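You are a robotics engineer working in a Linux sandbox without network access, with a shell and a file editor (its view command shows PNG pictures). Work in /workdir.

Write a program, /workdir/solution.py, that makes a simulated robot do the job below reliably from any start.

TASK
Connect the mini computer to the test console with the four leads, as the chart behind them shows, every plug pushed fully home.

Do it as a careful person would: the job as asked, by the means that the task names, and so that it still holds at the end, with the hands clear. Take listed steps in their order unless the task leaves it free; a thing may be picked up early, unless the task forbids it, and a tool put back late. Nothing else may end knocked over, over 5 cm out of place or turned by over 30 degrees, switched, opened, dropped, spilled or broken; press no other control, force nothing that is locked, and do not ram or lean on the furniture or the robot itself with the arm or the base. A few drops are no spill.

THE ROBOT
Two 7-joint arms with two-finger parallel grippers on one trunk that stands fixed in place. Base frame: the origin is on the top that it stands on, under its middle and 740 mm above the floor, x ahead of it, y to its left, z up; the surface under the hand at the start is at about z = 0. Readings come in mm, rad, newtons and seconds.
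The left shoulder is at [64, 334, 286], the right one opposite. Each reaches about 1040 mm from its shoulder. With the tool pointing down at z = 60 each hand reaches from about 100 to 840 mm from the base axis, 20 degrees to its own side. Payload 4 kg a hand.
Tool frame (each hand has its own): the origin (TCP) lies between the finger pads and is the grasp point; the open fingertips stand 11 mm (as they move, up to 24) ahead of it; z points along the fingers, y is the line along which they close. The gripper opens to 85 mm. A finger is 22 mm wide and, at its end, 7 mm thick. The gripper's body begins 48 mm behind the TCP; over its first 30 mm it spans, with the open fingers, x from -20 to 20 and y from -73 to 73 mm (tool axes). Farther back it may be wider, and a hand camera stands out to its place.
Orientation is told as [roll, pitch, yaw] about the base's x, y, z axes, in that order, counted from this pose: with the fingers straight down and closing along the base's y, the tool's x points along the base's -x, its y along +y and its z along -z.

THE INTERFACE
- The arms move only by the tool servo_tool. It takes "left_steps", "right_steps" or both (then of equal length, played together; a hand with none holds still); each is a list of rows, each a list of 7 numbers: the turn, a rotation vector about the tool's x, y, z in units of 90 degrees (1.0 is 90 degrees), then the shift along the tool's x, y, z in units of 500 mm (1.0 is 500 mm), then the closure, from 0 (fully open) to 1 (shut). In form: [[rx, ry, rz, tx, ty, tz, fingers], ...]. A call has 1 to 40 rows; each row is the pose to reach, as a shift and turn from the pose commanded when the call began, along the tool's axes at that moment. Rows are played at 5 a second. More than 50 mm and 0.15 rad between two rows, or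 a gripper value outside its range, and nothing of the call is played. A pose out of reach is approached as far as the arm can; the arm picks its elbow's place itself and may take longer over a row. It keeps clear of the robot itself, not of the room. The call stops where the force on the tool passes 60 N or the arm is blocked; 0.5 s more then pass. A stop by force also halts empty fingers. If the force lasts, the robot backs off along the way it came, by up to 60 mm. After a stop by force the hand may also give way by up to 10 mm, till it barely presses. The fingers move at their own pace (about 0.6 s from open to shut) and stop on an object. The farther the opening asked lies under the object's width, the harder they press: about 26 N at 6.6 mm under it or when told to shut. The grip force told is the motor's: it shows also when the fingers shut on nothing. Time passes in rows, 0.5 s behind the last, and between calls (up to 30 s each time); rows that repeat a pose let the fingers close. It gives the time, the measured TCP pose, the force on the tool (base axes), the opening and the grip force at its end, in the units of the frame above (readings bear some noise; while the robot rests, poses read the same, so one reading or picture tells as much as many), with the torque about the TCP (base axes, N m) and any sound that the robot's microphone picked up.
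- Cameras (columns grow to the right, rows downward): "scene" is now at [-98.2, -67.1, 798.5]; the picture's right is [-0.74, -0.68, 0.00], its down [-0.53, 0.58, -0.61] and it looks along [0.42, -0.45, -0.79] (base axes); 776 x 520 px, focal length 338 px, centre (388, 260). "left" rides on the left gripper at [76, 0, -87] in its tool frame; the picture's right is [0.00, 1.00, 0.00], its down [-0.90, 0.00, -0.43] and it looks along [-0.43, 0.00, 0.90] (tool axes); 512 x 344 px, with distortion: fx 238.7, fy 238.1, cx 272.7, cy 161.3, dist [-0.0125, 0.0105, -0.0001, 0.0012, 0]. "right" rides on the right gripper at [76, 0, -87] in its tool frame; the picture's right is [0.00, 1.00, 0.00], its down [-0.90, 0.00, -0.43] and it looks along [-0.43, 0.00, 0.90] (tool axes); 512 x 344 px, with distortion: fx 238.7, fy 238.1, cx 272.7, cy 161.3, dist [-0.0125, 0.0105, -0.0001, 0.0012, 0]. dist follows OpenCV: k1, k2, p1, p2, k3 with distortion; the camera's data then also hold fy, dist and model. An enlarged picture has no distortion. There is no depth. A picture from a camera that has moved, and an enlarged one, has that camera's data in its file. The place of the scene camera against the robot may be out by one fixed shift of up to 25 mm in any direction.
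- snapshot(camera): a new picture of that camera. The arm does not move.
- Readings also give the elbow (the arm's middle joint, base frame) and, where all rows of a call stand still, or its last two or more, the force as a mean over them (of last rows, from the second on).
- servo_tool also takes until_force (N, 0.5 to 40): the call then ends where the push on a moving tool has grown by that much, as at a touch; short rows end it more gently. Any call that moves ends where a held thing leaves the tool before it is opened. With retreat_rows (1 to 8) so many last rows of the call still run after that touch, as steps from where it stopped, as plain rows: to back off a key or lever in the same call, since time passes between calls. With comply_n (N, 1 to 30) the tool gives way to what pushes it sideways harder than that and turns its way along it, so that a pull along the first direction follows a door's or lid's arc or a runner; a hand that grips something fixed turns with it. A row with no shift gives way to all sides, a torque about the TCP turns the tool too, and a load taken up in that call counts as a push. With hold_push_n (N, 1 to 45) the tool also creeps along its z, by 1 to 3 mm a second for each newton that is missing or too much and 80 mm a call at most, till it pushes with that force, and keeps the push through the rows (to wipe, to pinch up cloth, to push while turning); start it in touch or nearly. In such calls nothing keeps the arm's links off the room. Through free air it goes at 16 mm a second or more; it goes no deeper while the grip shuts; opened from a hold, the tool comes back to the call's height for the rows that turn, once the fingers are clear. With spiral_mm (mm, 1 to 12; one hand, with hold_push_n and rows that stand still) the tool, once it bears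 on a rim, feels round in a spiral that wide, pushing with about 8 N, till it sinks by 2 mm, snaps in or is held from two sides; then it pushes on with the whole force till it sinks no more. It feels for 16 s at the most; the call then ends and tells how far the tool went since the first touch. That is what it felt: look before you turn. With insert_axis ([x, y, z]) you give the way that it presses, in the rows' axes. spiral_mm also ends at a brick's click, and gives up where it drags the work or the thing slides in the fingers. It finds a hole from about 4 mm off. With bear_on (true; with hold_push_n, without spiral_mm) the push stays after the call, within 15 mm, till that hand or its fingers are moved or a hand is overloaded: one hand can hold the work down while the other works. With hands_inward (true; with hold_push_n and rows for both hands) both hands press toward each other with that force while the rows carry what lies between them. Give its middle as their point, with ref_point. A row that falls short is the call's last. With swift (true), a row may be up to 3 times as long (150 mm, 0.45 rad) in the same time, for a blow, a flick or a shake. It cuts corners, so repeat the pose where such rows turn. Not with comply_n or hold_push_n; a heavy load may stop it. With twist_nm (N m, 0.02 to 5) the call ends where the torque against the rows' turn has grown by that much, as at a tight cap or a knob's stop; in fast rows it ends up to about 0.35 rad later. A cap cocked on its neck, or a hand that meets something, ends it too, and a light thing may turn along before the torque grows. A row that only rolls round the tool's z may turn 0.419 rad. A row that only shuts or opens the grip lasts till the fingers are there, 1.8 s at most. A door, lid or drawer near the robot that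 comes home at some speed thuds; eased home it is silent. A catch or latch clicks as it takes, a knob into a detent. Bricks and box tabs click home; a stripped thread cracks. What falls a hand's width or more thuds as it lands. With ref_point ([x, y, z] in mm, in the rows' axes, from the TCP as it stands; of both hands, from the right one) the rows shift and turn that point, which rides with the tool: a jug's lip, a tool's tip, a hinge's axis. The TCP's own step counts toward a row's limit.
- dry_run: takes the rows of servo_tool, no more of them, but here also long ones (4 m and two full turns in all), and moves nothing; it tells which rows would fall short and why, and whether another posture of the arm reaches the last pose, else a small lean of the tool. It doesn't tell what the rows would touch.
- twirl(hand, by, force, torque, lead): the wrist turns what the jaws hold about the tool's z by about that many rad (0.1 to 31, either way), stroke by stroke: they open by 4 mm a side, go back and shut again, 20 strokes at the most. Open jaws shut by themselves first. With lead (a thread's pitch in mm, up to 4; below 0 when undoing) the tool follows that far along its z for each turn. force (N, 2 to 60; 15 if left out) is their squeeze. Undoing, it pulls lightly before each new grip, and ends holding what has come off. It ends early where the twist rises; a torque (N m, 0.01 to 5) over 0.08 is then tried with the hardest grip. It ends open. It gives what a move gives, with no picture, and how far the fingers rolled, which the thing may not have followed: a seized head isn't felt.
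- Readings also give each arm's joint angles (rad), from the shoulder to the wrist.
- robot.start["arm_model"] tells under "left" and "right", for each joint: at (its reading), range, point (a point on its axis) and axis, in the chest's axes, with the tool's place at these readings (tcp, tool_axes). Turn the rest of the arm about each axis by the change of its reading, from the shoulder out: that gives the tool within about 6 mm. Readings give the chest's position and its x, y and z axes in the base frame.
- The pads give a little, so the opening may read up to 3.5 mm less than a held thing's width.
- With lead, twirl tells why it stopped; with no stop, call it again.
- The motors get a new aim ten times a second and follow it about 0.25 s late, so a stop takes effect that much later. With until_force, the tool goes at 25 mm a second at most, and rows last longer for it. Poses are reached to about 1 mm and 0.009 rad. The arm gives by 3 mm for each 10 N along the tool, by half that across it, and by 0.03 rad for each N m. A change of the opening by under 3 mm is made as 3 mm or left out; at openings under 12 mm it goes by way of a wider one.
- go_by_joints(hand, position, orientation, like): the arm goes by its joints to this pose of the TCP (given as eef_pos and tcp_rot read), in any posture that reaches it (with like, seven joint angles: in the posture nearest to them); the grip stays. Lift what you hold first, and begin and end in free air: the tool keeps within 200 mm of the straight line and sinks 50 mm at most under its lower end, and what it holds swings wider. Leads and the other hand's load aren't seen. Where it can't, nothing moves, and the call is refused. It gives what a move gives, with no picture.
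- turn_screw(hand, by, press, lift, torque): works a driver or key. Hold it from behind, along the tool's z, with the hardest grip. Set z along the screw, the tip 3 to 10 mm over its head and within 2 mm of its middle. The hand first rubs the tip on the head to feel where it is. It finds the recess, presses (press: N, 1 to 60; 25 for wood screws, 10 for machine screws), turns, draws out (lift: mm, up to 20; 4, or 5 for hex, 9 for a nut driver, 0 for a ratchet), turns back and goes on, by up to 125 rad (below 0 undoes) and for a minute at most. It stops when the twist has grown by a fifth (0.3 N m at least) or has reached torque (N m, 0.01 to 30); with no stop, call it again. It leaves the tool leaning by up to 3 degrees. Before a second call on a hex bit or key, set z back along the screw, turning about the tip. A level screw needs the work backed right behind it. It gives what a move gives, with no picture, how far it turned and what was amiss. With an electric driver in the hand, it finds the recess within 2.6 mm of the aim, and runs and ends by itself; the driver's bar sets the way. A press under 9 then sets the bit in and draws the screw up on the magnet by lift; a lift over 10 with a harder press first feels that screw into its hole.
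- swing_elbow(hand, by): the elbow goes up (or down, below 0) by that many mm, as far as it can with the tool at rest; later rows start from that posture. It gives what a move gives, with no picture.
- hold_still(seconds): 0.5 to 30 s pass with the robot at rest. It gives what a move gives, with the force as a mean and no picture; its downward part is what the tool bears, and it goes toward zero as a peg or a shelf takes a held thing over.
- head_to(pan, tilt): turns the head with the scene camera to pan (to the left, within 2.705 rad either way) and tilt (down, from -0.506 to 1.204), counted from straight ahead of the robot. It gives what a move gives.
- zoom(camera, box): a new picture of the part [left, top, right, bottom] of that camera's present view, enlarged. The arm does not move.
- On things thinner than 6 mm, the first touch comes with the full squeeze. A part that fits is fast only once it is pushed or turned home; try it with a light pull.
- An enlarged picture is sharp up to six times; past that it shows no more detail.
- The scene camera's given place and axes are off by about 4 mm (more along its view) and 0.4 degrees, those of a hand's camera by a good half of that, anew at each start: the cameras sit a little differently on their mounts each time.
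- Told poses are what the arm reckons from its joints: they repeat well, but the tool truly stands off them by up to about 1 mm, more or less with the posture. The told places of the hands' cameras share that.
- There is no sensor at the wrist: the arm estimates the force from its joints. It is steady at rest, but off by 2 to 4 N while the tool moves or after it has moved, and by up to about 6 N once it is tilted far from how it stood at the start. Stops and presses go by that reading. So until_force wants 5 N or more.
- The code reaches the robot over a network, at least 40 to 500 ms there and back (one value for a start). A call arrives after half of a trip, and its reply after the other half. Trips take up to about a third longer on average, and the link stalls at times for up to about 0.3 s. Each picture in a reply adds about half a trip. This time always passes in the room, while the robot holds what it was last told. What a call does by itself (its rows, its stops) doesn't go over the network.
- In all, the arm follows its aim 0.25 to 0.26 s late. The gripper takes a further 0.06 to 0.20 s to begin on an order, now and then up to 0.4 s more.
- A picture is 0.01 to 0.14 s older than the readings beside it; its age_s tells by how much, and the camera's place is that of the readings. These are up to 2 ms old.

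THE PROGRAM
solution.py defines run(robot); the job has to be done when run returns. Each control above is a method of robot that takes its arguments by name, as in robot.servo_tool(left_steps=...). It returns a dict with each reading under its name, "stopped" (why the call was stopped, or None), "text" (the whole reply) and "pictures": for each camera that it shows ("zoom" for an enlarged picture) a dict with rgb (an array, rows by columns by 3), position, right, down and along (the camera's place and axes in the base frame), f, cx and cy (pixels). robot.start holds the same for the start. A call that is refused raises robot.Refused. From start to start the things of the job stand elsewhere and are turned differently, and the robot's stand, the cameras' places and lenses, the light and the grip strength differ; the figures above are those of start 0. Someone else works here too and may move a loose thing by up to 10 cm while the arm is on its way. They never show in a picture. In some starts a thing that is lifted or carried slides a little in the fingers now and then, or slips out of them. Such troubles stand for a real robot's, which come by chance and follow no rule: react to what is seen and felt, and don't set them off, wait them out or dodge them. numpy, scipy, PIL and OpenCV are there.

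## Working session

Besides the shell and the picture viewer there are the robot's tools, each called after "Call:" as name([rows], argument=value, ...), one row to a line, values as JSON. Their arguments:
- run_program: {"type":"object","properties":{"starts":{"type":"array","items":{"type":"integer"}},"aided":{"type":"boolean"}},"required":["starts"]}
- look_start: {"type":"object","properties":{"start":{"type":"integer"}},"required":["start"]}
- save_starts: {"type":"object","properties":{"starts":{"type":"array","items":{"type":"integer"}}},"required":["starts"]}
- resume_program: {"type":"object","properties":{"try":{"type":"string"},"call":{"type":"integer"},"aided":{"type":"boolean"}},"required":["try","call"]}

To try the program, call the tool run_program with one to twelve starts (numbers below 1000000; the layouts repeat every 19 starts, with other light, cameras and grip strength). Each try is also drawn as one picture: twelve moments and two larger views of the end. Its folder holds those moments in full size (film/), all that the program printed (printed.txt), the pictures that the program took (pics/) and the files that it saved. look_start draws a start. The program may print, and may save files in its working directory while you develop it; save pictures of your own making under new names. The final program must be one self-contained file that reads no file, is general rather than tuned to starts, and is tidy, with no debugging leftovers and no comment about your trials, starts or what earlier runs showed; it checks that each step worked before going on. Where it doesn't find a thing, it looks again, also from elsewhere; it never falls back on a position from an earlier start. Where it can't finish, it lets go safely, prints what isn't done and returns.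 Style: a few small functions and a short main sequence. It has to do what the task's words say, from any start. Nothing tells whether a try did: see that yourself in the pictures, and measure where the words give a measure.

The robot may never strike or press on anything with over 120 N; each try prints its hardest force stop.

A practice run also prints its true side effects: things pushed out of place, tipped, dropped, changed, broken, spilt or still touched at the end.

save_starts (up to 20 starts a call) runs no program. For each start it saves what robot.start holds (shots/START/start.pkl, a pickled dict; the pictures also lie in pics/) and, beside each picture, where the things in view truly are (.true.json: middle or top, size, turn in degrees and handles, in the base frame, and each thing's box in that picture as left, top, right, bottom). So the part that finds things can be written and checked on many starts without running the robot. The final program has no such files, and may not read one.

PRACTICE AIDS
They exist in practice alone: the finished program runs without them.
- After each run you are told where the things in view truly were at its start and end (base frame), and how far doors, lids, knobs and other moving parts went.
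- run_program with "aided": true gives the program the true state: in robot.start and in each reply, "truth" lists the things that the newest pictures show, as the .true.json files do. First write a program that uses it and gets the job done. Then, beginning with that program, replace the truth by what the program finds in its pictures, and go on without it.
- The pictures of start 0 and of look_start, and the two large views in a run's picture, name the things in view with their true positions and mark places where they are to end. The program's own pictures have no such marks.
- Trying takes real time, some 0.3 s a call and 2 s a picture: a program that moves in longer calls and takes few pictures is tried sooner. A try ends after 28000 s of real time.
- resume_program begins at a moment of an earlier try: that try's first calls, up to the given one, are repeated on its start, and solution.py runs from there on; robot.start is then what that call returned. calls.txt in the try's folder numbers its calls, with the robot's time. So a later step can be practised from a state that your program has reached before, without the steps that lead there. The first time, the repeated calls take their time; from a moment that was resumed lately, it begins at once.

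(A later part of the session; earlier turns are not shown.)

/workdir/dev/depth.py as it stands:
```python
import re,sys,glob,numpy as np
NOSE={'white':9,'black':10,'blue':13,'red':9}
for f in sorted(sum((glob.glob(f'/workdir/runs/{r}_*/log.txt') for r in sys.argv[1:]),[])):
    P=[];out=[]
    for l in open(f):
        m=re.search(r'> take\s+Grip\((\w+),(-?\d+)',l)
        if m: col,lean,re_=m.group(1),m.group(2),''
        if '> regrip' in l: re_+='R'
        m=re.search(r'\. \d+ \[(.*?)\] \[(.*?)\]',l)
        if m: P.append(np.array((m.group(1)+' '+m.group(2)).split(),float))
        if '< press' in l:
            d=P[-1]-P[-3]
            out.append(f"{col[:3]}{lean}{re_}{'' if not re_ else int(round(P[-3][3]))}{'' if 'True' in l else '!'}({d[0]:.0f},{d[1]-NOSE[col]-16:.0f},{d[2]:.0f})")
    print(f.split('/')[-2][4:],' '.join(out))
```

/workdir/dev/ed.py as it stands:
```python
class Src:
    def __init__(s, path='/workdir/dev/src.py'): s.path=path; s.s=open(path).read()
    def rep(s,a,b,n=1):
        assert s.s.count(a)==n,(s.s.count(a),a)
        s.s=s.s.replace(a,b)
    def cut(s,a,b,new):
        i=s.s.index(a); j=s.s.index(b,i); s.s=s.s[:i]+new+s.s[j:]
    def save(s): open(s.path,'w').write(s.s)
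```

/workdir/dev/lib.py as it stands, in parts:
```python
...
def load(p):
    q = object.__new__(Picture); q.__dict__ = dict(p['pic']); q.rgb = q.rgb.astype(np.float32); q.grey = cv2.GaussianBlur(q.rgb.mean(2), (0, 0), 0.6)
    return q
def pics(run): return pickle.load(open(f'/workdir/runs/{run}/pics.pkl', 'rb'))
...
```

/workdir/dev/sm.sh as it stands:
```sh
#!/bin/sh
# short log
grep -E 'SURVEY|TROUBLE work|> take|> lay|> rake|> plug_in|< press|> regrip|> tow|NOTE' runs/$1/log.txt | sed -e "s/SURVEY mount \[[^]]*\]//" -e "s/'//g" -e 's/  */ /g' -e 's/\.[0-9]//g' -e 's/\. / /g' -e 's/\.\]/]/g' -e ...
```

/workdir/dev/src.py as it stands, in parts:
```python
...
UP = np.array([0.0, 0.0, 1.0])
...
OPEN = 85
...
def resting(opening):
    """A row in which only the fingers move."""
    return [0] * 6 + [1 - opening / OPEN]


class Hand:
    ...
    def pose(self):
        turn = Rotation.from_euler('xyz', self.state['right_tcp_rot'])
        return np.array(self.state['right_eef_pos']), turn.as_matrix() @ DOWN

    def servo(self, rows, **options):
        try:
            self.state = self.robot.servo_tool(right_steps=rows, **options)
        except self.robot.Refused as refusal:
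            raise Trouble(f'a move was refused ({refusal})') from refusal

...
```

Call:
run_program(starts=[133,152,171,145,164,137,140,141,149])

```text
start 133: the program ran to its end; ended at 604 s after 319 calls; force stops 0; side effects: none; picture: runs/036_start133/film.png
truly, at the start (base frame, mm): black power lead middle [312.0, -459.0, 3.0]; black plug middle [195.0, -327.0, 6.0], turned 40.0 degrees; black plug middle [424.0, -596.0, 6.0], turned -140.0 degrees; red video lead middle [237.0, -544.0, 3.0]; red plug middle [355.0, -676.0, 6.0], turned -137.0 degrees; white usb lead middle [379.0, -409.0, 3.0]; white plug middle [251.0, -289.0, 5.0], turned 46.0 degrees; white plug middle [503.0, -536.0, 5.0], turned -134.0 degrees; blue network lead middle [264.0, -499.0, 3.0]; blue plug middle [387.0, -628.0, 6.0], turned -135.0 degrees; test console middle [528.0, -393.0, 56.0], turned -45.0 degrees; teal staff t-shirt middle [350.0, 19.0, 56.0], its own corners (two of the hem, then the upper outer ends) [[269.0, -25.0, 6.0], [316.0, -4.0, 5.0], [323.0, -91.0, 19.0], [337.0, -64.0, 5.0]], the middle of its top edge [374.0, 48.0, 100.0], 10% lying open; white washing tub middle [350.0, 21.0, 40.0], turned -45.0 degrees; mini computer middle [364.0, -260.0, 30.0], turned -44.0 degrees
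truly, at the end (base frame, mm): black power lead middle [292.0, -381.0, 23.0]; black plug middle [280.0, -250.0, 36.0], turned -45.0 degrees; black plug middle [426.0, -396.0, 36.0], turned -46.0 degrees; red video lead middle [317.0, -407.0, 27.0]; red plug middle [305.0, -275.0, 36.0], turned -45.0 degrees; red plug middle [451.0, -420.0, 36.0], turned -45.0 degrees; white usb lead middle [368.0, -456.0, 19.0]; white plug middle [354.0, -324.0, 36.0], turned -45.0 degrees; white plug middle [500.0, -470.0, 36.0], turned -45.0 degrees; blue network lead middle [359.0, -464.0, 20.0]; blue plug middle [380.0, -347.0, 36.0], turned -45.0 degrees; blue plug middle [477.0, -444.0, 36.0], turned -45.0 degrees; teal staff t-shirt middle [350.0, 19.0, 56.0], its own corners (two of the hem, then the upper outer ends) [[269.0, -25.0, 6.0], [316.0, -4.0, 5.0], [323.0, -91.0, 19.0], [337.0, -64.0, 5.0]], the middle of its top edge [374.0, 48.0, 100.0], 10% lying open; white washing tub middle [350.0, 21.0, 40.0], turned -45.0 degrees; test console middle [528.0, -393.0, 56.0], turned -45.0 degrees; mini computer middle [382.0, -247.0, 30.0], turned -45.0 degrees
All four leads are plugged in.
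calls 319 sim 603.8 cpu 44 blocked 1 regrips 4 rakes 1 tows 1 unwinds 2

start 152: the program ran to its end; ended at 634 s after 320 calls; force stops 0; side effects: none; picture: runs/036_start152/film.png
truly, at the start (base frame, mm): black power lead middle [312.0, -459.0, 3.0]; black plug middle [195.0, -327.0, 6.0], turned 40.0 degrees; black plug middle [424.0, -596.0, 6.0], turned -140.0 degrees; red video lead middle [237.0, -544.0, 3.0]; red plug middle [115.0, -417.0, 6.0], turned 43.0 degrees; red plug middle [355.0, -676.0, 6.0], turned -137.0 degrees; white usb lead middle [379.0, -409.0, 3.0]; white plug middle [251.0, -289.0, 5.0], turned 46.0 degrees; white plug middle [503.0, -536.0, 5.0], turned -134.0 degrees; blue network lead middle [264.0, -499.0, 3.0]; blue plug middle [136.0, -374.0, 6.0], turned 45.0 degrees; blue plug middle [387.0, -628.0, 6.0], turned -135.0 degrees; teal staff t-shirt middle [350.0, 19.0, 56.0], its own corners (two of the hem, then the upper outer ends) [[269.0, -25.0, 6.0], [316.0, -4.0, 5.0], [323.0, -91.0, 19.0], [337.0, -64.0, 5.0]], the middle of its top edge [374.0, 48.0, 100.0], 10% lying open; white washing tub middle [350.0, 21.0, 40.0], turned -45.0 degrees; mini computer middle [364.0, -260.0, 30.0], turned -44.0 degrees
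truly, at the end (base frame, mm): black power lead middle [291.0, -379.0, 23.0]; black plug middle [277.0, -247.0, 36.0], turned -45.0 degrees; black plug middle [426.0, -395.0, 36.0], turned -46.0 degrees; red video lead middle [316.0, -405.0, 28.0]; red plug middle [301.0, -272.0, 37.0], turned -45.0 degrees; red plug middle [451.0, -421.0, 36.0], turned -46.0 degrees; white usb lead middle [366.0, -454.0, 19.0]; white plug middle [350.0, -321.0, 36.0], turned -45.0 degrees; white plug middle [500.0, -470.0, 36.0], turned -47.0 degrees; blue network lead middle [358.0, -463.0, 21.0]; blue plug middle [376.0, -345.0, 36.0], turned -46.0 degrees; blue plug middle [477.0, -444.0, 36.0], turned -45.0 degrees; teal staff t-shirt middle [350.0, 19.0, 56.0], its own corners (two of the hem, then the upper outer ends) [[269.0, -25.0, 6.0], [316.0, -4.0, 5.0], [323.0, -91.0, 19.0], [337.0, -64.0, 5.0]], the middle of its top edge [374.0, 48.0, 100.0], 10% lying open; white washing tub middle [350.0, 21.0, 40.0], turned -45.0 degrees; mini computer middle [379.0, -244.0, 30.0], turned -45.0 degrees; test console middle [528.0, -393.0, 56.0], turned -45.0 degrees
All four leads are plugged in.
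calls 320 sim 632.8 cpu 44 blocked 1 regrips 4 rakes 1 tows 1 unwinds 3

start 171: the program ran to its end; ended at 629 s after 305 calls; force stops 0; side effects: none; picture: runs/036_start171/film.png
truly, at the start (base frame, mm): black power lead middle [312.0, -459.0, 3.0]; black plug middle [195.0, -327.0, 6.0], turned 40.0 degrees; black plug middle [424.0, -596.0, 6.0], turned -140.0 degrees; red video lead middle [237.0, -544.0, 3.0]; red plug middle [115.0, -417.0, 6.0], turned 43.0 degrees; red plug middle [355.0, -676.0, 6.0], turned -137.0 degrees; white usb lead middle [379.0, -409.0, 3.0]; white plug middle [251.0, -289.0, 5.0], turned 46.0 degrees; white plug middle [503.0, -536.0, 5.0], turned -134.0 degrees; blue network lead middle [264.0, -499.0, 3.0]; blue plug middle [136.0, -374.0, 6.0], turned 45.0 degrees; blue plug middle [387.0, -628.0, 6.0], turned -135.0 degrees; teal staff t-shirt middle [350.0, 19.0, 56.0], its own corners (two of the hem, then the upper outer ends) [[269.0, -25.0, 6.0], [316.0, -4.0, 5.0], [323.0, -91.0, 19.0], [337.0, -64.0, 5.0]], the middle of its top edge [374.0, 48.0, 100.0], 10% lying open; white washing tub middle [350.0, 21.0, 40.0], turned -45.0 degrees; mini computer middle [364.0, -260.0, 30.0], turned -44.0 degrees
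truly, at the end (base frame, mm): black power lead middle [292.0, -380.0, 23.0]; black plug middle [278.0, -247.0, 36.0], turned -45.0 degrees; black plug middle [426.0, -396.0, 36.0], turned -46.0 degrees; red video lead middle [316.0, -406.0, 28.0]; red plug middle [302.0, -272.0, 37.0], turned -44.0 degrees; red plug middle [451.0, -421.0, 36.0], turned -46.0 degrees; white usb lead middle [366.0, -454.0, 20.0]; white plug middle [352.0, -322.0, 36.0], turned -45.0 degrees; white plug middle [500.0, -470.0, 36.0], turned -47.0 degrees; blue network lead middle [358.0, -463.0, 21.0]; blue plug middle [378.0, -345.0, 36.0], turned -45.0 degrees; blue plug middle [477.0, -444.0, 36.0], turned -45.0 degrees; teal staff t-shirt middle [350.0, 19.0, 56.0], its own corners (two of the hem, then the upper outer ends) [[269.0, -25.0, 6.0], [316.0, -4.0, 5.0], [323.0, -91.0, 19.0], [337.0, -64.0, 5.0]], the middle of its top edge [374.0, 48.0, 100.0], 10% lying open; white washing tub middle [350.0, 21.0, 40.0], turned -45.0 degrees; mini computer middle [380.0, -244.0, 30.0], turned -45.0 degrees; test console middle [528.0, -393.0, 56.0], turned -45.0 degrees
All four leads are plugged in.
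calls 305 sim 627.0 cpu 43 blocked 0 regrips 3 rakes 1 tows 1 unwinds 2

start 145: the program ran to its end; ended at 537 s after 276 calls; force stops 0; side effects: none; picture: runs/036_start145/film.png
truly, at the start (base frame, mm): black power lead middle [350.0, -487.0, 4.0]; black plug middle [194.0, -405.0, 6.0], turned 61.0 degrees; black plug middle [496.0, -588.0, 6.0], turned -129.0 degrees; red video lead middle [245.0, -610.0, 3.0]; red plug middle [118.0, -488.0, 6.0], turned 45.0 degrees; red plug middle [368.0, -737.0, 6.0], turned -135.0 degrees; white usb lead middle [352.0, -510.0, 3.0]; white plug middle [236.0, -383.0, 5.0], turned 47.0 degrees; white plug middle [470.0, -638.0, 5.0], turned -128.0 degrees; blue network lead middle [282.0, -547.0, 3.0]; blue plug middle [157.0, -420.0, 6.0], turned 44.0 degrees; blue plug middle [403.0, -679.0, 6.0], turned -136.0 degrees; teal staff t-shirt middle [350.0, -51.0, 56.0], its own corners (two of the hem, then the upper outer ends) [[269.0, -96.0, 6.0], [316.0, -75.0, 5.0], [323.0, -162.0, 19.0], [337.0, -134.0, 5.0]], the middle of its top edge [374.0, -23.0, 100.0], 10% lying open; white washing tub middle [350.0, -50.0, 40.0], turned -45.0 degrees
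truly, at the end (base frame, mm): black power lead middle [316.0, -458.0, 23.0]; black plug middle [279.0, -319.0, 36.0], turned 140.0 degrees; black plug middle [427.0, -467.0, 36.0], turned -43.0 degrees; red video lead middle [316.0, -476.0, 26.0]; red plug middle [303.0, -343.0, 36.0], turned -45.0 degrees; red plug middle [451.0, -491.0, 36.0], turned -45.0 degrees; white usb lead middle [365.0, -510.0, 20.0]; white plug middle [352.0, -393.0, 36.0], turned -45.0 degrees; white plug middle [500.0, -541.0, 36.0], turned -46.0 degrees; blue network lead middle [359.0, -534.0, 20.0]; blue plug middle [379.0, -416.0, 36.0], turned -45.0 degrees; blue plug middle [477.0, -515.0, 36.0], turned -45.0 degrees; teal staff t-shirt middle [350.0, -51.0, 56.0], its own corners (two of the hem, then the upper outer ends) [[269.0, -96.0, 6.0], [316.0, -75.0, 5.0], [323.0, -162.0, 19.0], [337.0, -134.0, 5.0]], the middle of its top edge [374.0, -23.0, 100.0], 10% lying open; white washing tub middle [350.0, -50.0, 40.0], turned -45.0 degrees; test console middle [528.0, -463.0, 56.0], turned -45.0 degrees; mini computer middle [380.0, -315.0, 30.0], turned -45.0 degrees
All four leads are plugged in.
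calls 276 sim 535.4 cpu 39 blocked 0 regrips 1 rakes 2 tows 0 unwinds 2

start 164: the program ran to its end; ended at 581 s after 302 calls; force stops 0; side effects: none; picture: runs/036_start164/film.png
truly, at the start (base frame, mm): black power lead middle [350.0, -487.0, 4.0]; black plug middle [194.0, -405.0, 6.0], turned 61.0 degrees; black plug middle [496.0, -588.0, 6.0], turned -129.0 degrees; red video lead middle [245.0, -610.0, 3.0]; red plug middle [118.0, -488.0, 6.0], turned 45.0 degrees; red plug middle [368.0, -737.0, 6.0], turned -135.0 degrees; white usb lead middle [352.0, -510.0, 3.0]; white plug middle [236.0, -383.0, 5.0], turned 47.0 degrees; white plug middle [470.0, -638.0, 5.0], turned -128.0 degrees; blue network lead middle [282.0, -547.0, 3.0]; blue plug middle [157.0, -420.0, 6.0], turned 44.0 degrees; blue plug middle [403.0, -679.0, 6.0], turned -136.0 degrees; teal staff t-shirt middle [350.0, -51.0, 56.0], its own corners (two of the hem, then the upper outer ends) [[269.0, -96.0, 6.0], [316.0, -75.0, 5.0], [323.0, -162.0, 19.0], [337.0, -134.0, 5.0]], the middle of its top edge [374.0, -23.0, 100.0], 10% lying open; white washing tub middle [350.0, -50.0, 40.0], turned -45.0 degrees; mini computer middle [378.0, -314.0, 30.0], turned -45.0 degrees
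truly, at the end (base frame, mm): black power lead middle [315.0, -455.0, 22.0]; black plug middle [277.0, -317.0, 36.0], turned 136.0 degrees; black plug middle [426.0, -467.0, 36.0], turned -44.0 degrees; red video lead middle [316.0, -475.0, 27.0]; red plug middle [301.0, -342.0, 36.0], turned -45.0 degrees; red plug middle [451.0, -491.0, 36.0], turned -45.0 degrees; white usb lead middle [363.0, -509.0, 20.0]; white plug middle [350.0, -391.0, 36.0], turned -45.0 degrees; white plug middle [500.0, -540.0, 36.0], turned -48.0 degrees; blue network lead middle [358.0, -533.0, 20.0]; blue plug middle [377.0, -414.0, 36.0], turned -45.0 degrees; blue plug middle [477.0, -515.0, 36.0], turned -45.0 degrees; teal staff t-shirt middle [350.0, -51.0, 56.0], its own corners (two of the hem, then the upper outer ends) [[269.0, -96.0, 6.0], [316.0, -75.0, 5.0], [323.0, -162.0, 19.0], [337.0, -134.0, 5.0]], the middle of its top edge [374.0, -23.0, 100.0], 10% lying open; white washing tub middle [350.0, -50.0, 40.0], turned -45.0 degrees; test console middle [528.0, -463.0, 56.0], turned -45.0 degrees; mini computer middle [378.0, -313.0, 30.0], turned -45.0 degrees
All four leads are plugged in.
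calls 302 sim 580.0 cpu 43 blocked 1 regrips 2 rakes 3 tows 0 unwinds 2

start 137: the program ran to its end; ended at 521 s after 287 calls; force stops 0; side effects: none; picture: runs/036_start137/film.png
truly, at the start (base frame, mm): black power lead middle [268.0, -574.0, 4.0]; black plug middle [142.0, -463.0, 6.0], turned 29.0 degrees; black plug middle [430.0, -632.0, 6.0], turned -105.0 degrees; red video lead middle [250.0, -610.0, 3.0]; red plug middle [120.0, -491.0, 6.0], turned 46.0 degrees; red plug middle [375.0, -735.0, 6.0], turned -134.0 degrees; white usb lead middle [355.0, -461.0, 3.0]; white plug middle [224.0, -343.0, 5.0], turned 47.0 degrees; white plug middle [481.0, -585.0, 5.0], turned -133.0 degrees; blue network lead middle [292.0, -558.0, 3.0]; blue plug middle [171.0, -426.0, 6.0], turned 44.0 degrees; blue plug middle [405.0, -698.0, 6.0], turned -137.0 degrees; teal staff t-shirt middle [350.0, -51.0, 56.0], its own corners (two of the hem, then the upper outer ends) [[269.0, -96.0, 6.0], [316.0, -75.0, 5.0], [323.0, -162.0, 19.0], [337.0, -134.0, 5.0]], the middle of its top edge [374.0, -23.0, 100.0], 10% lying open; white washing tub middle [350.0, -50.0, 40.0], turned -45.0 degrees
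truly, at the end (base frame, mm): black power lead middle [291.0, -449.0, 23.0]; black plug middle [276.0, -316.0, 36.0], turned -45.0 degrees; black plug middle [426.0, -466.0, 36.0], turned -46.0 degrees; red video lead middle [315.0, -475.0, 29.0]; red plug middle [301.0, -341.0, 37.0], turned -45.0 degrees; red plug middle [451.0, -491.0, 36.0], turned -46.0 degrees; white usb lead middle [367.0, -524.0, 20.0]; white plug middle [350.0, -391.0, 36.0], turned -45.0 degrees; white plug middle [500.0, -541.0, 36.0], turned -45.0 degrees; blue network lead middle [357.0, -533.0, 21.0]; blue plug middle [377.0, -414.0, 36.0], turned -45.0 degrees; blue plug middle [477.0, -514.0, 36.0], turned -45.0 degrees; teal staff t-shirt middle [350.0, -51.0, 56.0], its own corners (two of the hem, then the upper outer ends) [[269.0, -96.0, 6.0], [316.0, -75.0, 5.0], [323.0, -162.0, 19.0], [337.0, -134.0, 5.0]], the middle of its top edge [374.0, -23.0, 100.0], 10% lying open; white washing tub middle [350.0, -50.0, 40.0], turned -45.0 degrees; test console middle [528.0, -463.0, 56.0], turned -45.0 degrees; mini computer middle [378.0, -313.0, 30.0], turned -45.0 degrees
black lead, console: the lead is not in the fingers
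All four leads are plugged in.
calls 287 sim 520.3 cpu 39 blocked 1 regrips 1 rakes 1 tows 0 unwinds 1

start 140: the program ran to its end; ended at 580 s after 288 calls; force stops 0; side effects: none; picture: runs/036_start140/film.png
truly, at the start (base frame, mm): black power lead middle [319.0, -529.0, 3.0]; black plug middle [189.0, -410.0, 6.0], turned 46.0 degrees; black plug middle [444.0, -655.0, 6.0], turned -134.0 degrees; red video lead middle [250.0, -597.0, 3.0]; red plug middle [119.0, -479.0, 6.0], turned 47.0 degrees; red plug middle [377.0, -720.0, 6.0], turned -133.0 degrees; white usb lead middle [358.0, -468.0, 3.0]; white plug middle [239.0, -337.0, 5.0], turned 41.0 degrees; white plug middle [471.0, -603.0, 5.0], turned -139.0 degrees; blue network lead middle [270.0, -548.0, 3.0]; blue plug middle [144.0, -421.0, 6.0], turned 44.0 degrees; blue plug middle [390.0, -680.0, 6.0], turned -136.0 degrees; teal staff t-shirt middle [350.0, -51.0, 56.0], its own corners (two of the hem, then the upper outer ends) [[269.0, -96.0, 6.0], [316.0, -75.0, 5.0], [323.0, -162.0, 19.0], [337.0, -134.0, 5.0]], the middle of its top edge [374.0, -23.0, 100.0], 10% lying open; white washing tub middle [350.0, -50.0, 40.0], turned -45.0 degrees
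truly, at the end (base frame, mm): black power lead middle [291.0, -448.0, 25.0]; black plug middle [273.0, -313.0, 36.0], turned -45.0 degrees; black plug middle [428.0, -468.0, 36.0], turned -46.0 degrees; red video lead middle [316.0, -473.0, 28.0]; red plug middle [297.0, -338.0, 36.0], turned -45.0 degrees; red plug middle [452.0, -493.0, 36.0], turned -46.0 degrees; white usb lead middle [365.0, -522.0, 21.0]; white plug middle [347.0, -387.0, 36.0], turned -45.0 degrees; white plug middle [501.0, -543.0, 36.0], turned -47.0 degrees; blue network lead middle [356.0, -531.0, 22.0]; blue plug middle [373.0, -410.0, 36.0], turned -45.0 degrees; blue plug middle [478.0, -517.0, 36.0], turned -46.0 degrees; teal staff t-shirt middle [350.0, -51.0, 56.0], its own corners (two of the hem, then the upper outer ends) [[269.0, -96.0, 6.0], [316.0, -75.0, 5.0], [323.0, -162.0, 19.0], [337.0, -134.0, 5.0]], the middle of its top edge [374.0, -23.0, 100.0], 10% lying open; white washing tub middle [350.0, -50.0, 40.0], turned -45.0 degrees; test console middle [530.0, -466.0, 56.0], turned -46.0 degrees; mini computer middle [375.0, -310.0, 30.0], turned -45.0 degrees
All four leads are plugged in.
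calls 288 sim 578.5 cpu 37 blocked 1 regrips 2 rakes 1 tows 0 unwinds 2

start 141: the program ran to its end; ended at 622 s after 288 calls; force stops 0; side effects: none; picture: runs/036_start141/film.png
truly, at the start (base frame, mm): black power lead middle [284.0, -540.0, 3.0]; black plug middle [148.0, -427.0, 6.0], turned 49.0 degrees; black plug middle [416.0, -658.0, 6.0], turned -131.0 degrees; red video lead middle [244.0, -614.0, 3.0]; red plug middle [110.0, -500.0, 6.0], turned 49.0 degrees; red plug middle [374.0, -734.0, 6.0], turned -131.0 degrees; white usb lead middle [354.0, -459.0, 3.0]; white plug middle [218.0, -347.0, 5.0], turned 49.0 degrees; white plug middle [485.0, -577.0, 5.0], turned -131.0 degrees; blue network lead middle [264.0, -569.0, 3.0]; blue plug middle [128.0, -452.0, 6.0], turned 48.0 degrees; blue plug middle [394.0, -691.0, 6.0], turned -132.0 degrees; teal staff t-shirt middle [350.0, -51.0, 56.0], its own corners (two of the hem, then the upper outer ends) [[269.0, -96.0, 6.0], [316.0, -75.0, 5.0], [323.0, -162.0, 19.0], [337.0, -134.0, 5.0]], the middle of its top edge [374.0, -23.0, 100.0], 10% lying open; white washing tub middle [350.0, -50.0, 40.0], turned -45.0 degrees; mini computer middle [378.0, -314.0, 30.0], turned -45.0 degrees
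truly, at the end (base frame, mm): black power lead middle [291.0, -450.0, 23.0]; black plug middle [277.0, -317.0, 36.0], turned -45.0 degrees; black plug middle [426.0, -466.0, 36.0], turned -46.0 degrees; red video lead middle [316.0, -476.0, 27.0]; red plug middle [302.0, -342.0, 36.0], turned -45.0 degrees; red plug middle [451.0, -491.0, 36.0], turned -46.0 degrees; white usb lead middle [367.0, -525.0, 20.0]; white plug middle [351.0, -392.0, 36.0], turned -45.0 degrees; white plug middle [500.0, -541.0, 36.0], turned -45.0 degrees; blue network lead middle [358.0, -533.0, 21.0]; blue plug middle [377.0, -415.0, 36.0], turned -45.0 degrees; blue plug middle [477.0, -515.0, 36.0], turned -45.0 degrees; teal staff t-shirt middle [350.0, -51.0, 56.0], its own corners (two of the hem, then the upper outer ends) [[269.0, -96.0, 6.0], [316.0, -75.0, 5.0], [323.0, -162.0, 19.0], [337.0, -134.0, 5.0]], the middle of its top edge [374.0, -23.0, 100.0], 10% lying open; white washing tub middle [350.0, -50.0, 40.0], turned -45.0 degrees; mini computer middle [379.0, -314.0, 30.0], turned -45.0 degrees; test console middle [528.0, -463.0, 56.0], turned -45.0 degrees
All four leads are plugged in.
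calls 288 sim 620.2 cpu 38 blocked 1 regrips 2 rakes 1 tows 0 unwinds 2

start 149: the program ran to its end; ended at 589 s after 292 calls; force stops 0; side effects: none; picture: runs/036_start149/film.png
truly, at the start (base frame, mm): black power lead middle [355.0, -465.0, 3.0]; black plug middle [215.0, -356.0, 6.0], turned 51.0 degrees; black plug middle [490.0, -579.0, 6.0], turned -129.0 degrees; red video lead middle [280.0, -581.0, 3.0]; red plug middle [392.0, -718.0, 6.0], turned -140.0 degrees; white usb lead middle [416.0, -423.0, 3.0]; white plug middle [282.0, -307.0, 5.0], turned 48.0 degrees; white plug middle [544.0, -544.0, 5.0], turned -132.0 degrees; blue network lead middle [330.0, -525.0, 3.0]; blue plug middle [200.0, -403.0, 6.0], turned 46.0 degrees; blue plug middle [455.0, -652.0, 6.0], turned -134.0 degrees; teal staff t-shirt middle [385.0, -16.0, 56.0], its own corners (two of the hem, then the upper outer ends) [[304.0, -60.0, 6.0], [351.0, -39.0, 5.0], [359.0, -127.0, 19.0], [372.0, -99.0, 5.0]], the middle of its top edge [410.0, 13.0, 100.0], 10% lying open; test console middle [563.0, -429.0, 56.0], turned -45.0 degrees; white washing tub middle [385.0, -15.0, 40.0], turned -45.0 degrees; mini computer middle [413.0, -279.0, 30.0], turned -45.0 degrees
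truly, at the end (base frame, mm): black power lead middle [326.0, -413.0, 22.0]; black plug middle [310.0, -279.0, 36.0], turned -45.0 degrees; black plug middle [461.0, -431.0, 36.0], turned -46.0 degrees; red video lead middle [351.0, -438.0, 26.0]; red plug middle [335.0, -304.0, 36.0], turned -45.0 degrees; red plug middle [486.0, -456.0, 36.0], turned -46.0 degrees; white usb lead middle [402.0, -487.0, 19.0]; white plug middle [384.0, -354.0, 36.0], turned -45.0 degrees; white plug middle [536.0, -505.0, 36.0], turned -45.0 degrees; blue network lead middle [393.0, -496.0, 20.0]; blue plug middle [410.0, -377.0, 36.0], turned -45.0 degrees; blue plug middle [513.0, -479.0, 36.0], turned -45.0 degrees; teal staff t-shirt middle [385.0, -16.0, 56.0], its own corners (two of the hem, then the upper outer ends) [[304.0, -60.0, 6.0], [351.0, -39.0, 5.0], [359.0, -127.0, 19.0], [372.0, -99.0, 5.0]], the middle of its top edge [410.0, 13.0, 100.0], 10% lying open; white washing tub middle [385.0, -15.0, 40.0], turned -45.0 degrees; test console middle [564.0, -428.0, 56.0], turned -45.0 degrees; mini computer middle [412.0, -276.0, 30.0], turned -45.0 degrees
All four leads are plugged in.
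calls 292 sim 588.3 cpu 37 blocked 2 regrips 3 rakes 1 tows 0 unwinds 4
```

```bash
cd /workdir && sh dev/sm.sh 036_start145; echo; sh dev/sm.sh 036_start164; ls runs/036_start145 runs/036_start145/film
```

```text
[58 81s] {white: [[-153 -82 4 135], [184 -98 4 326]], black: [[-167 -127 5 148], [165 -44 5 324]], blue: [[-180 -166 6 128], [ 162 -174 6 318]], red: [[-161 -242 5 134], [ 181 -241 5 315]]}
[58 81s] > take Grip(white,24,5/5) [ 779 -116 4 326]
[66 101s] > plug_in console
[72 117s] < press True 
[82 129s] {white: [[-145 -81 4 117]], black: [[-167 -129 5 141], [167 -45 5 332]], blue: [[-180 -167 6 129], [ 163 -174 6 318]], red: [[-161 -242 5 134], [ 181 -241 5 316]]}
[82 129s] > take Grip(white,14,5/5) [449 -99 4 117]
[90 149s] > plug_in computer
[96 164s] < press True 
[105 173s] {black: [[-152 -138 5 126], [167 -50 5 353]], blue: [[-180 -167 6 129], [ 162 -174 6 317]], red: [[-161 -243 5 134], [ 182 -241 5 316]]}
[105 173s] > rake [762 -68 5 353] console
[118 199s] {black: [[-153 -138 5 124], [170 -55 5 349]], blue: [[-180 -167 6 129], [ 163 -174 6 318]], red: [[-161 -242 5 133], [ 182 -241 5 316 ]]}
[118 199s] > rake [765 -74 5 349] console
[131 224s] {black: [[-154 -138 5 126 ], [174 -65 5 343]], blue: [[-180 -166 6 129], [ 162 -174 6 318]], red: [[-161 -242 5 134], [ 181 -241 5 316 ]]}
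[131 224s] > take Grip(black,14,5/5) [769 -84 5 343]
[139 246s] > plug_in console
[145 265s] < press True 
[154 274s] {black: [[-195 -130 5 135]], blue: [[-180 -166 6 129], [ 163 -174 6 318]], red: [[-161 -242 5 134], [ 181 -241 5 317]]}
[154 274s] > take Grip(black,22,5/5) [ 399 -148 5 135]
[162 294s] > plug_in computer
[168 309s] < press True 
[177 318s] {blue: [[-180 -167 6 129], [ 163 -174 6 319 ]], red: [[-161 -243 5 134], [ 181 -241 5 316]]}
[177 318s] > take Grip(blue,22,5/5) [ 758 -193 6 319 ]
[185 338s] > plug_in console
[191 353s] < press True 
[200 362s] {blue: [[-161 -167 6 132]], red: [[-161 -242 5 133], [ 182 -241 5 316]]}
[200 362s] > take Grip(blue,16,2/5) [ 433 -186 6 132]
[208 381s] > plug_in computer
[214 398s] < press True 
[223 407s] {red: [[-161 -242 5 134], [ 182 -241 5 316]]}
[223 407s] > take Grip(red,14,5/5) [ 776 -260 5 316]
[231 427s] > plug_in console
[237 451s] < press True 
[246 460s] {red: [[-161 -240 5 153]]}
[246 460s] > take Grip(red,16,5/5) [ 433 -259 5 153]
[254 480s] > plug_in computer
[254 480s] > regrip computer
[260 500s] > plug_in computer
[266 521s] < press True 
[276 535s] {}

[59 80s] {white: [[-153 -81 4 133], [183 -99 4 326]], black: [[-168 -126 5 146], [165 -46 5 325]], blue: [[-181 -165 6 130], [ 162 -175 6 317]], red: [[-162 -241 5 133], [ 180 -242 5 315]]}
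[59 80s] > take Grip(white,24,5/5) [ 778 -118 4 326]
[67 99s] > plug_in console
[73 116s] < press True 
[82 124s] {white: [[-146 -80 4 119]], black: [[-168 -128 5 143], [166 -46 5 334 ]], blue: [[-181 -165 6 128], [ 162 -175 6 318]], red: [[-162 -241 5 134], [ 180 -242 5 316]]}
[82 124s] > take Grip(white,14,5/5) [448 -99 4 119]
[90 143s] > plug_in computer
[96 159s] < press True 
[105 168s] {black: [[-155 -137 5 126], [167 -52 5 350]], blue: [[-181 -165 6 129], [ 162 -175 6 318]], red: [[-163 -241 5 133], [ 180 -242 5 316]]}
[105 168s] > rake [762 -71 5 350] console
[118 192s] {black: [[-155 -138 5 126], [167 -53 5 351]], blue: [[-181 -165 6 128], [ 162 -175 6 318]], red: [[-162 -241 5 134], [ 180 -242 5 316]]}
[118 192s] > rake [762 -72 5 351] console
[131 216s] {black: [[-155 -137 5 127], [168 -52 5 351]], blue: [[-181 -165 6 129], [ 162 -174 6 318]], red: [[-163 -241 5 134], [ 180 -242 5 316]]}
[131 216s] > rake [763 -71 5 351] console
[144 240s] {black: [[-155 -137 5 127], [170 -60 5 347]], blue: [[-181 -165 6 128], [ 161 -175 6 318]], red: [[-162 -241 5 133], [ 180 -242 5 316]]}
[144 240s] > take Grip(black,14,2/5) [766 -79 5 347]
[152 263s] > plug_in console
[158 281s] < press True 
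[167 290s] {black: [[-206 -130 5 136]], blue: [[-181 -165 6 128], [ 161 -175 6 318]], red: [[-162 -241 5 134], [ 180 -242 5 316 ]]}
[167 290s] > take Grip(black,24,2/5) [ 389 -149 5 136]
[175 309s] > plug_in computer
[181 330s] < press False 
[182 332s] > regrip computer
[188 348s] > plug_in computer
[194 362s] < press True 
[203 371s] {blue: [[-180 -164 6 129], [ 162 -175 6 318]], red: [[-162 -241 5 133], [ 181 -241 5 316]]}
[203 371s] > take Grip(blue,22,5/5) [ 757 -194 6 318]
[211 390s] > plug_in console
[217 404s] < press True 
[226 413s] {blue: [[-161 -165 6 136]], red: [[-162 -241 5 134], [ 181 -241 5 315]]}
[226 413s] > take Grip(blue,16,5/5) [ 432 -185 6 136]
[234 432s] > plug_in computer
[240 449s] < press True 
[249 458s] {red: [[-162 -241 5 133], [ 181 -242 5 316]]}
[249 458s] > take Grip(red,14,5/5) [ 776 -261 5 316]
[257 476s] > plug_in console
[263 501s] < press True 
[272 509s] {red: [[-163 -240 5 154]]}
[272 509s] > take Grip(red,18,5/5) [ 431 -259 5 154]
[280 529s] > plug_in computer
[280 529s] > regrip computer
[286 548s] > plug_in computer
[292 568s] < press True 
[302 580s] {}
runs/036_start145:
calls.txt
film
film.png
log.txt
pics
pics.pkl
printed.txt
solution.py

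runs/036_start145/film:
00_0s.png
01_23s.png
02_46s.png
03_70s.png
04_93s.png
05_124s.png
06_173s.png
07_224s.png
08_281s.png
09_353s.png
10_438s.png
11_537s.png
```

View /workdir/runs/036_start145/film.png

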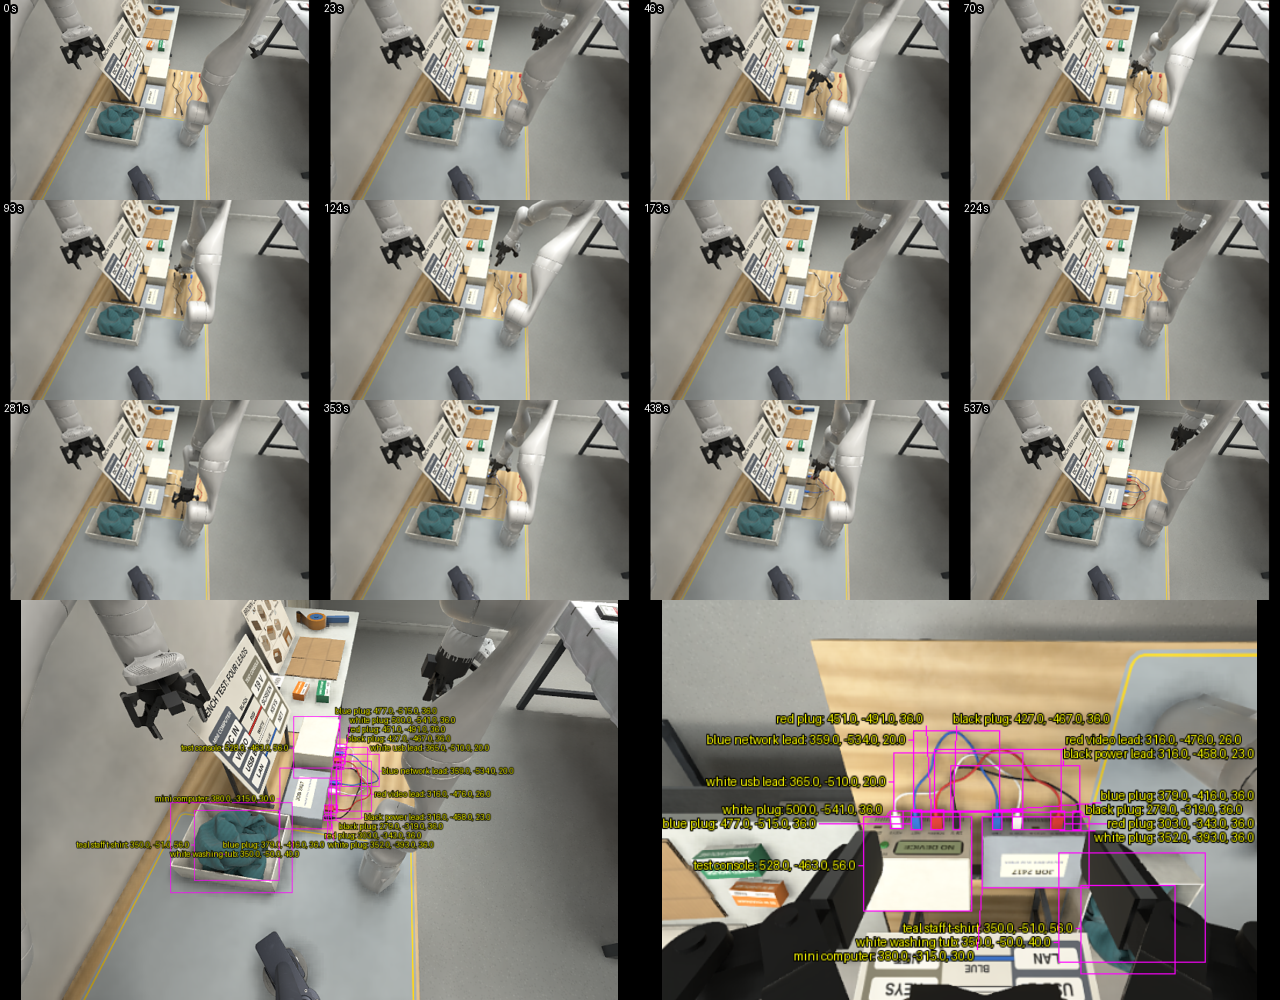

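```bash
cd /workdir && cat dev/pp.py | head -30; python3 - <<'EOF'
import pickle, numpy as np, cv2
ims=[]
for run in ('036_start145','036_start164'):
    P=pickle.load(open(f'runs/{run}/pics.pkl','rb'))
    print([(p['n'],p['by']) for p in P[-6:]])
    last=[p for p in P if p['by'] in ('<listcomp>','locate','survey')][-4:]
    ims.append(np.hstack([cv2.resize(p['pic']['rgb'],(640,430)) for p in (last[0],last[2])]))
cv2.imwrite('/tmp/a.png',np.vstack(ims)[:,:,::-1])
EOF
```

```text
import sys, pickle, numpy as np, cv2
# pp.py run out cols scale by[:every] | n1,n2
P = pickle.load(open(f'runs/{sys.argv[1]}/pics.pkl','rb'))
cols, sc = int(sys.argv[3]), float(sys.argv[4])
sel = sys.argv[5]
if sel[0].isdigit():
    ns = [int(x) for x in sel.split(',')]; Q = [p for p in P if p['n'] in ns]
else:
    Q = [p for p in P if p['by'] == sel]
    if len(sys.argv) > 6: Q = Q[slice(*[int(x) if x else None for x in sys.argv[6].split(':')])]
ims = []
for p in Q:
    im = cv2.resize(p['pic']['rgb'][:, :, ::-1], None, fx=sc, fy=sc, interpolation=cv2.INTER_AREA if sc < 1 else cv2.INTER_CUBIC)
    im = np.ascontiguousarray(im[::-1, ::-1]); cv2.putText(im, str(p['n']), (4, 16), 0, 0.55, (0, 0, 255), 2); ims.append(im)
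h = max(i.shape[0] for i in ims); w = max(i.shape[1] for i in ims)
ims = [cv2.copyMakeBorder(i, 0, h - i.shape[0], 0, w - i.shape[1], 0) for i in ims]
while len(ims) % cols: ims.append(np.zeros_like(ims[0]))
cv2.imwrite(sys.argv[2], np.vstack([np.hstack(ims[k:k + cols]) for k in range(0, len(ims), cols)]))
print([(p['n'], p['by']) for p in Q], ims[0].shape)
[(249, 'take'), (263, 'check_box'), (273, 'locate'), (274, 'locate'), (275, 'survey'), (276, 'survey')]
[(275, 'take'), (289, 'check_box'), (299, 'locate'), (300, 'locate'), (301, 'survey'), (302, 'survey')]
```

View /tmp/a.png

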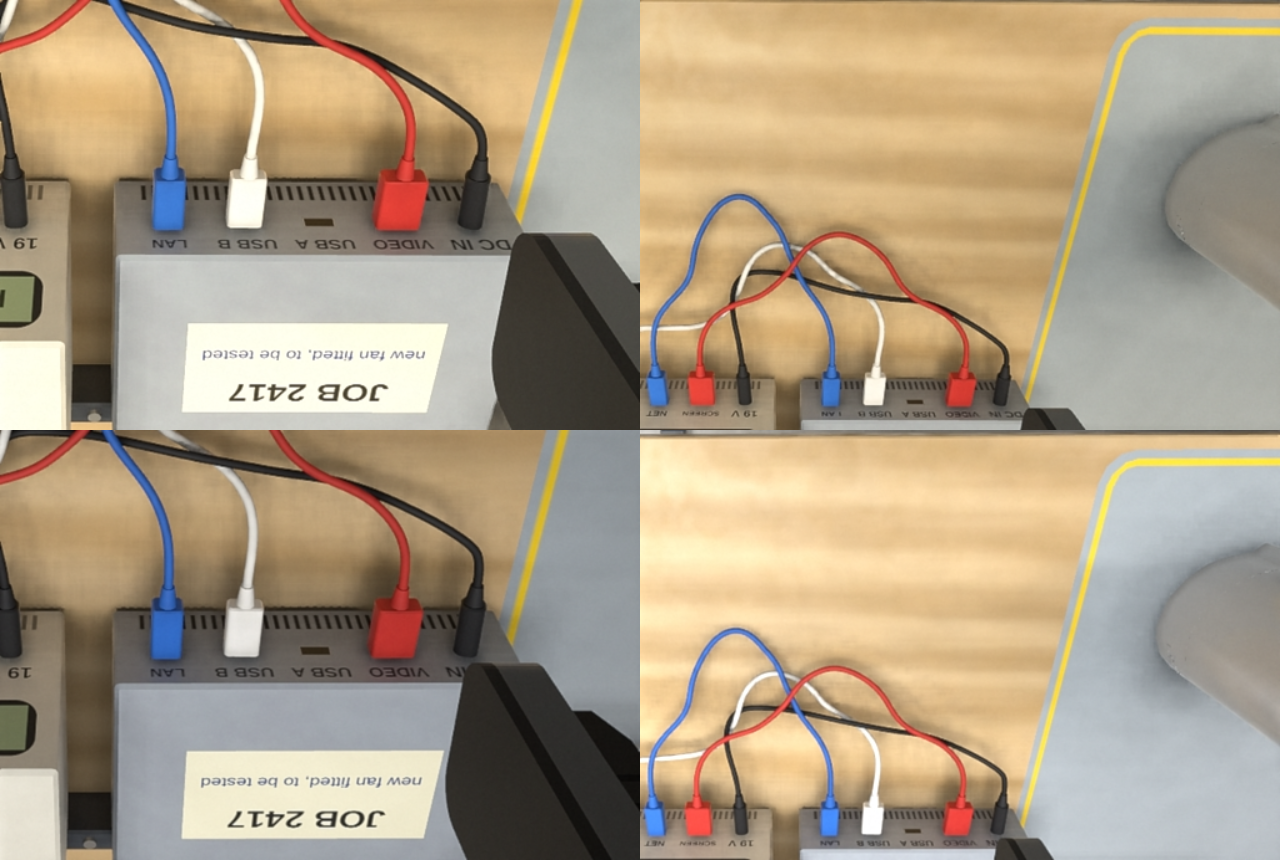

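```bash
cd /workdir && grep -n -B12 -A8 'TROUBLE work_on' runs/036_start137/log.txt | cut -c1-230; python3 dev/depth.py 036 | tail -90 | cut -c1-150 | awk 'NR<=6 || /False|blocked/'
```

```text
191-[124 200s]    . 4 [ 738.6 -150.8   27.6] [ 14.    0.1 -13.8] F [-0.8  2.2 -0.6] op 10.8 41.8 q [ -45   39    0  -28 -121] 
192-[125 203s]    . 6 [ 737.4 -150.3   82.2] [ 14.    0.1 -13.7] F [-1.4  0.6 -1.3] op 11.2 41.8 q [ -40   31    5  -26 -125] 
193-[125 203s] > plug_in  console
194-[126 208s]    . 9 [ 634.  -122.9   72. ] [14.  -0.3 45.3] F [1.3 1.8 0.3] op 11.2 41.8 q [-58  31 -16 -11 -80] 
195-[127 211s]    . 5 [633.2 -72.8  85.4] [14.  -0.3 45.2] F [ 0.1 -0.3 -0.2] op 11.2 42.0 q [-49  29 -15 -12 -87] 
196-[128 211s] < fit_face (0.59,[702.8 -20.2   1.6  45.5])  [702.6 -18.8   1.6  45.4] 
197-[129 213s]    . 5 [632.8 -68.9  57.6] [14.   0.1 45.2] F [ 0.4  3.  -0.2] op 11.2 41.6 q [-48  33 -15 -13 -86] 
198-[130 215s]    . 4 [633.3 -58.3  57. ] [14.   0.3 45.3] F [-0.9  0.9 -0.1] op 11.2 41.4 q [-46  33 -15 -13 -87] 
199-[131 218s]    . 5 [629.8 -46.5  58.6] [12.1 -0.1 44.4] F [0.6 0.4 1. ] op 10.8 42.3 q [-41  32 -11 -13 -92] {'stopped': 'stopped in row 5 (right hand): it sank and bears again, or i', 'the right tool went since the first touch
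200-[131 218s] < press False   
201-[132 220s]    . 9 [629.9 -69.7  58.3] [12.1 -0.1 44.4] F [ 0.3  1.1 -0.3] op 0.0 33.9 q [-45  32 -12 -13 -88] {'stopped': 'stopped in row 7 (right hand): the held thing left the tool;', 'stopped in row 7 (right hand)': 'the he
202-[132 220s] ! TROUBLE plug_in the lead is not in the fingers
203:[132 220s] ! TROUBLE work_on the lead is not in the fingers
204-[132 220s] > let_go   console False
205-[133 222s]    . 4 [630.  -69.7  58.3] [12.2 -0.1 44.4] F [ 0.2  1.2 -0.3] op 12.0 0.0 q [-45  32 -12 -13 -88] 
206-[134 222s]    . 2 [630.1 -69.7  58.4] [12.2 -0.1 44.4] F [ 0.3  1.3 -0.4] op 12.0 0.2 q [-45  32 -12 -13 -88] 
207-[135 224s]    . 4 [630.  -69.7  58.3] [12.2 -0.1 44.4] F [ 0.3  1.3 -0.3] op 49.9 0.1 q [-45  32 -12 -13 -88] 
208-[136 226s]    . 7 [630.4 -69.9 140.2] [12.1 -0.1 44.4] F [-1.6  0.9 -0.6] op 49.9 0.1 q [-44  21 -10 -12 -91] 
209-[137 228s]    . 4 [630.4 -69.9 140.2] [12.1 -0.1 44.4] F [-1.7  0.8 -0.6] op 84.8 0.1 q [-44  21 -10 -12 -91] 
210-[138 230s]    . 8 [ 596.1 -254.1  342.2] [ 6.2  0.1 44.8] F [-0.4  2.8 -0.1] op 84.8 0.1 q [-59   3   2  -6 -72] 
211-[140 230s] < fit_face (0.83,[489.4 -18.3   2.9  44.7])  [489.5 -18.    3.1  44.7] 
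start133 whi24(1,-1,1) whi20R4(0,-1,0) bla14(1,-1,2) bla20!(5,-4,3) bla20R14(6,0,1) blu22(-0,-1,1) blu24R14(1,0,1) red14(0,-1,1) red28R-6(-0,0,0)
start137 whi24(-1,0,2) whi14(-0,0,1) bla14!(-3,-4,1) bla14(-1,-1,1) bla16(-0,-0,1) blu22(-1,1,2) blu16(-1,1,1) red14(-1,-1,1) red16R-8(-1,2,0)
start140 whi24(6,10,2) whi14!(-5,-3,5) whi14R14(-4,1,2) bla14(-0,-1,2) bla26(2,1,4) blu22(0,-1,2) blu16(0,1,2) red14(-0,-0,1) red18R-10(0,1,0)
start141 whi24(4,11,1) whi14!(1,-5,2) whi14R14(1,1,0) bla14(-1,-1,1) bla22(0,-2,1) blu22(-1,-2,2) blu14(-0,-1,1) red14(-0,-1,1) red16R-8(0,-1,0)
start145 whi24(1,0,2) whi14(0,-0,1) bla14(-0,-0,1) bla22(1,-0,2) blu22(0,1,2) blu16(0,-0,0) red14(-0,1,0) red16R-8(4,1,1)
start149 bla14(-1,0,2) whi24(-1,0,1) whi14!(2,-6,2) whi14R14(-1,3,1) bla26!(-2,-5,2) bla26R14(-2,1,2) blu22(-1,-0,2) blu16(-1,0,2) red14(-1,0,1) red18
```

```bash
cd /workdir && sed -n '199p;201p' runs/036_start137/log.txt | cut -c130-700; sh dev/sm.sh 036_start137 | sed -n 9,22p; python3 dev/pp.py 036_start137 /tmp/a.png 3 0.55 122,128,140,141,142,143,148
```

```text
in row 5 (right hand): it sank and bears again, or i', 'the right tool went since the first touch': '[3.2, 6.4, 1.5]', 'stopped in row 5 (right hand)': 'it sank and bears again, or is held from two sides; the comm'}
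d in row 7 (right hand): the held thing left the tool;', 'stopped in row 7 (right hand)': 'the held thing left the tool; the commanded pose is now the '}
[102 162s] > plug_in computer
[108 176s] < press True 
[117 184s] {black: [[-164 -207 5 117], [ 149 -125 5 346]], blue: [[-168 -158 6 129], [ 176 -187 6 317]], red: [[-159 -241 5 135], [ 183 -234 5 317]]}
[117 184s] > take Grip(black,14,5/5) [ 745 -144 5 346]
[125 203s] > plug_in console
[131 218s] < press False 
[132 220s] !! the lead is not in the fingers
[142 230s] {black: [[-165 -209 5 119], [ 31 -29 5 49]], blue: [[-167 -159 6 129], [ 176 -187 6 317]], red: [[-161 -243 5 130], [ 183 -236 5 321 ]]}
[142 230s] > take Grip(black,14,5/5) [627 -47 5 49]
[150 249s] > plug_in console
[156 265s] < press True 
[165 274s] {black: [[-166 -211 5 125]], blue: [[-167 -159 6 128], [ 176 -187 6 318 ]], red: [[-161 -243 5 127], [ 182 -236 5 321]]}
[165 274s] > take Grip(black,16,2/5) [ 429 -229 5 125]
[173 293s] > plug_in computer
[(128, 'check_box'), (140, 'locate'), (141, 'survey'), (142, 'survey')] (190, 282, 3)
```

View /tmp/a.png

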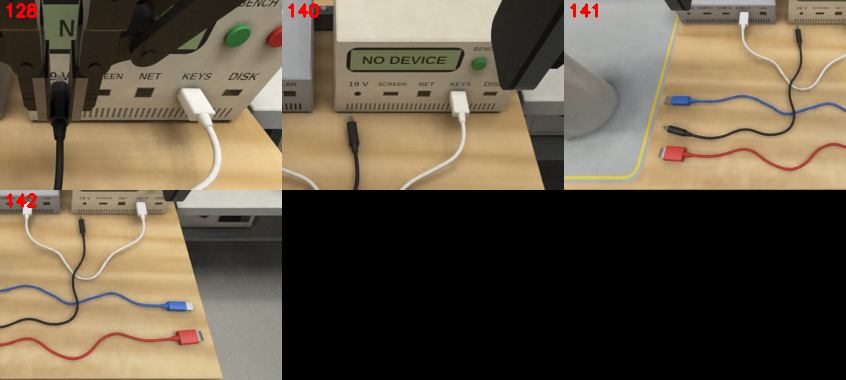

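```bash
cd /workdir && cat > /tmp/e.py <<'EOF'
import sys; sys.path.insert(0, '/workdir/dev')
from ed import Src
s = Src()
s.cut("def resting(opening):", "class Hand:", '''def servo_row(opening, shift=(0, 0, 0), turn=(0, 0, 0)):
    """A row for servo_tool, from an opening, a shift and a turn in rad, both in the tool's axes."""
    return [*np.divide(turn, np.pi / 2), *np.divide(shift, 500), 1 - opening / OPEN]


''')
s.rep('''            rows = [[*Rotation.from_matrix(axes.T @ turned).as_rotvec() / (np.pi / 2),
                     *axes.T @ (point - place) / 500, 1 - self.opening / OPEN] for point, turned in part]
''', '''            rows = [servo_row(self.opening, (point - place) @ axes, Rotation.from_matrix(axes.T @ turned).as_rotvec())
                    for point, turned in part]
''')
s.rep("self.servo([resting(opening)] * 4)", "self.servo([servo_row(opening)] * 4)")
s.rep("self.servo([resting(0)] * 5,", "self.servo([servo_row(0)] * 5,")
s.cut("        wider, down = resting(", "        self.aim = self.pose()", '''        wider, down = self.state['right_opening'] + 4, -sink * UP @ self.aim[1]
        self.servo([servo_row(wider)] + [servo_row(wider, down)] * (2 if sink else 0) + [servo_row(0, down)] * 3)
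''')
s.save()
EOF
python3 /tmp/e.py && grep -n resting dev/src.py; awk 'length>120' dev/src.py; cp dev/src.py solution.py && cp dev/src.py dev/src_v5.py && python3 -c "
import solution as s; print(s.servo_row(20), s.servo_row(0,(5,0,0),(0,0,1.57)))" && python3 -m pyflakes solution.py 2>&1 | head; grep -n '#' solution.py | grep -v -- '-----'
```

```text
[np.float64(0.0), np.float64(0.0), np.float64(0.0), np.float64(0.0), np.float64(0.0), np.float64(0.0), 0.7647058823529411] [np.float64(0.0), np.float64(0.0), np.float64(0.9994930426171028), np.float64(0.01), np.float64(0.0), np.float64(0.0), 1.0]
python3.13: No module named pyflakes
19:# Each plug's body is 28 long: its width and height, the length of its nose, and its socket's size.
22:# Each box has five sockets over a row of vents: the plugs that fit them, from left to right.
26:# The housings and the space round the console's buttons, as two corners (out of the face, right, up).
30:# The wrist lies behind the tool and has to stay within a shell round the shoulder.
718:            box.backed = box.pose[:2]  # a push that can't be made is not tried again
```

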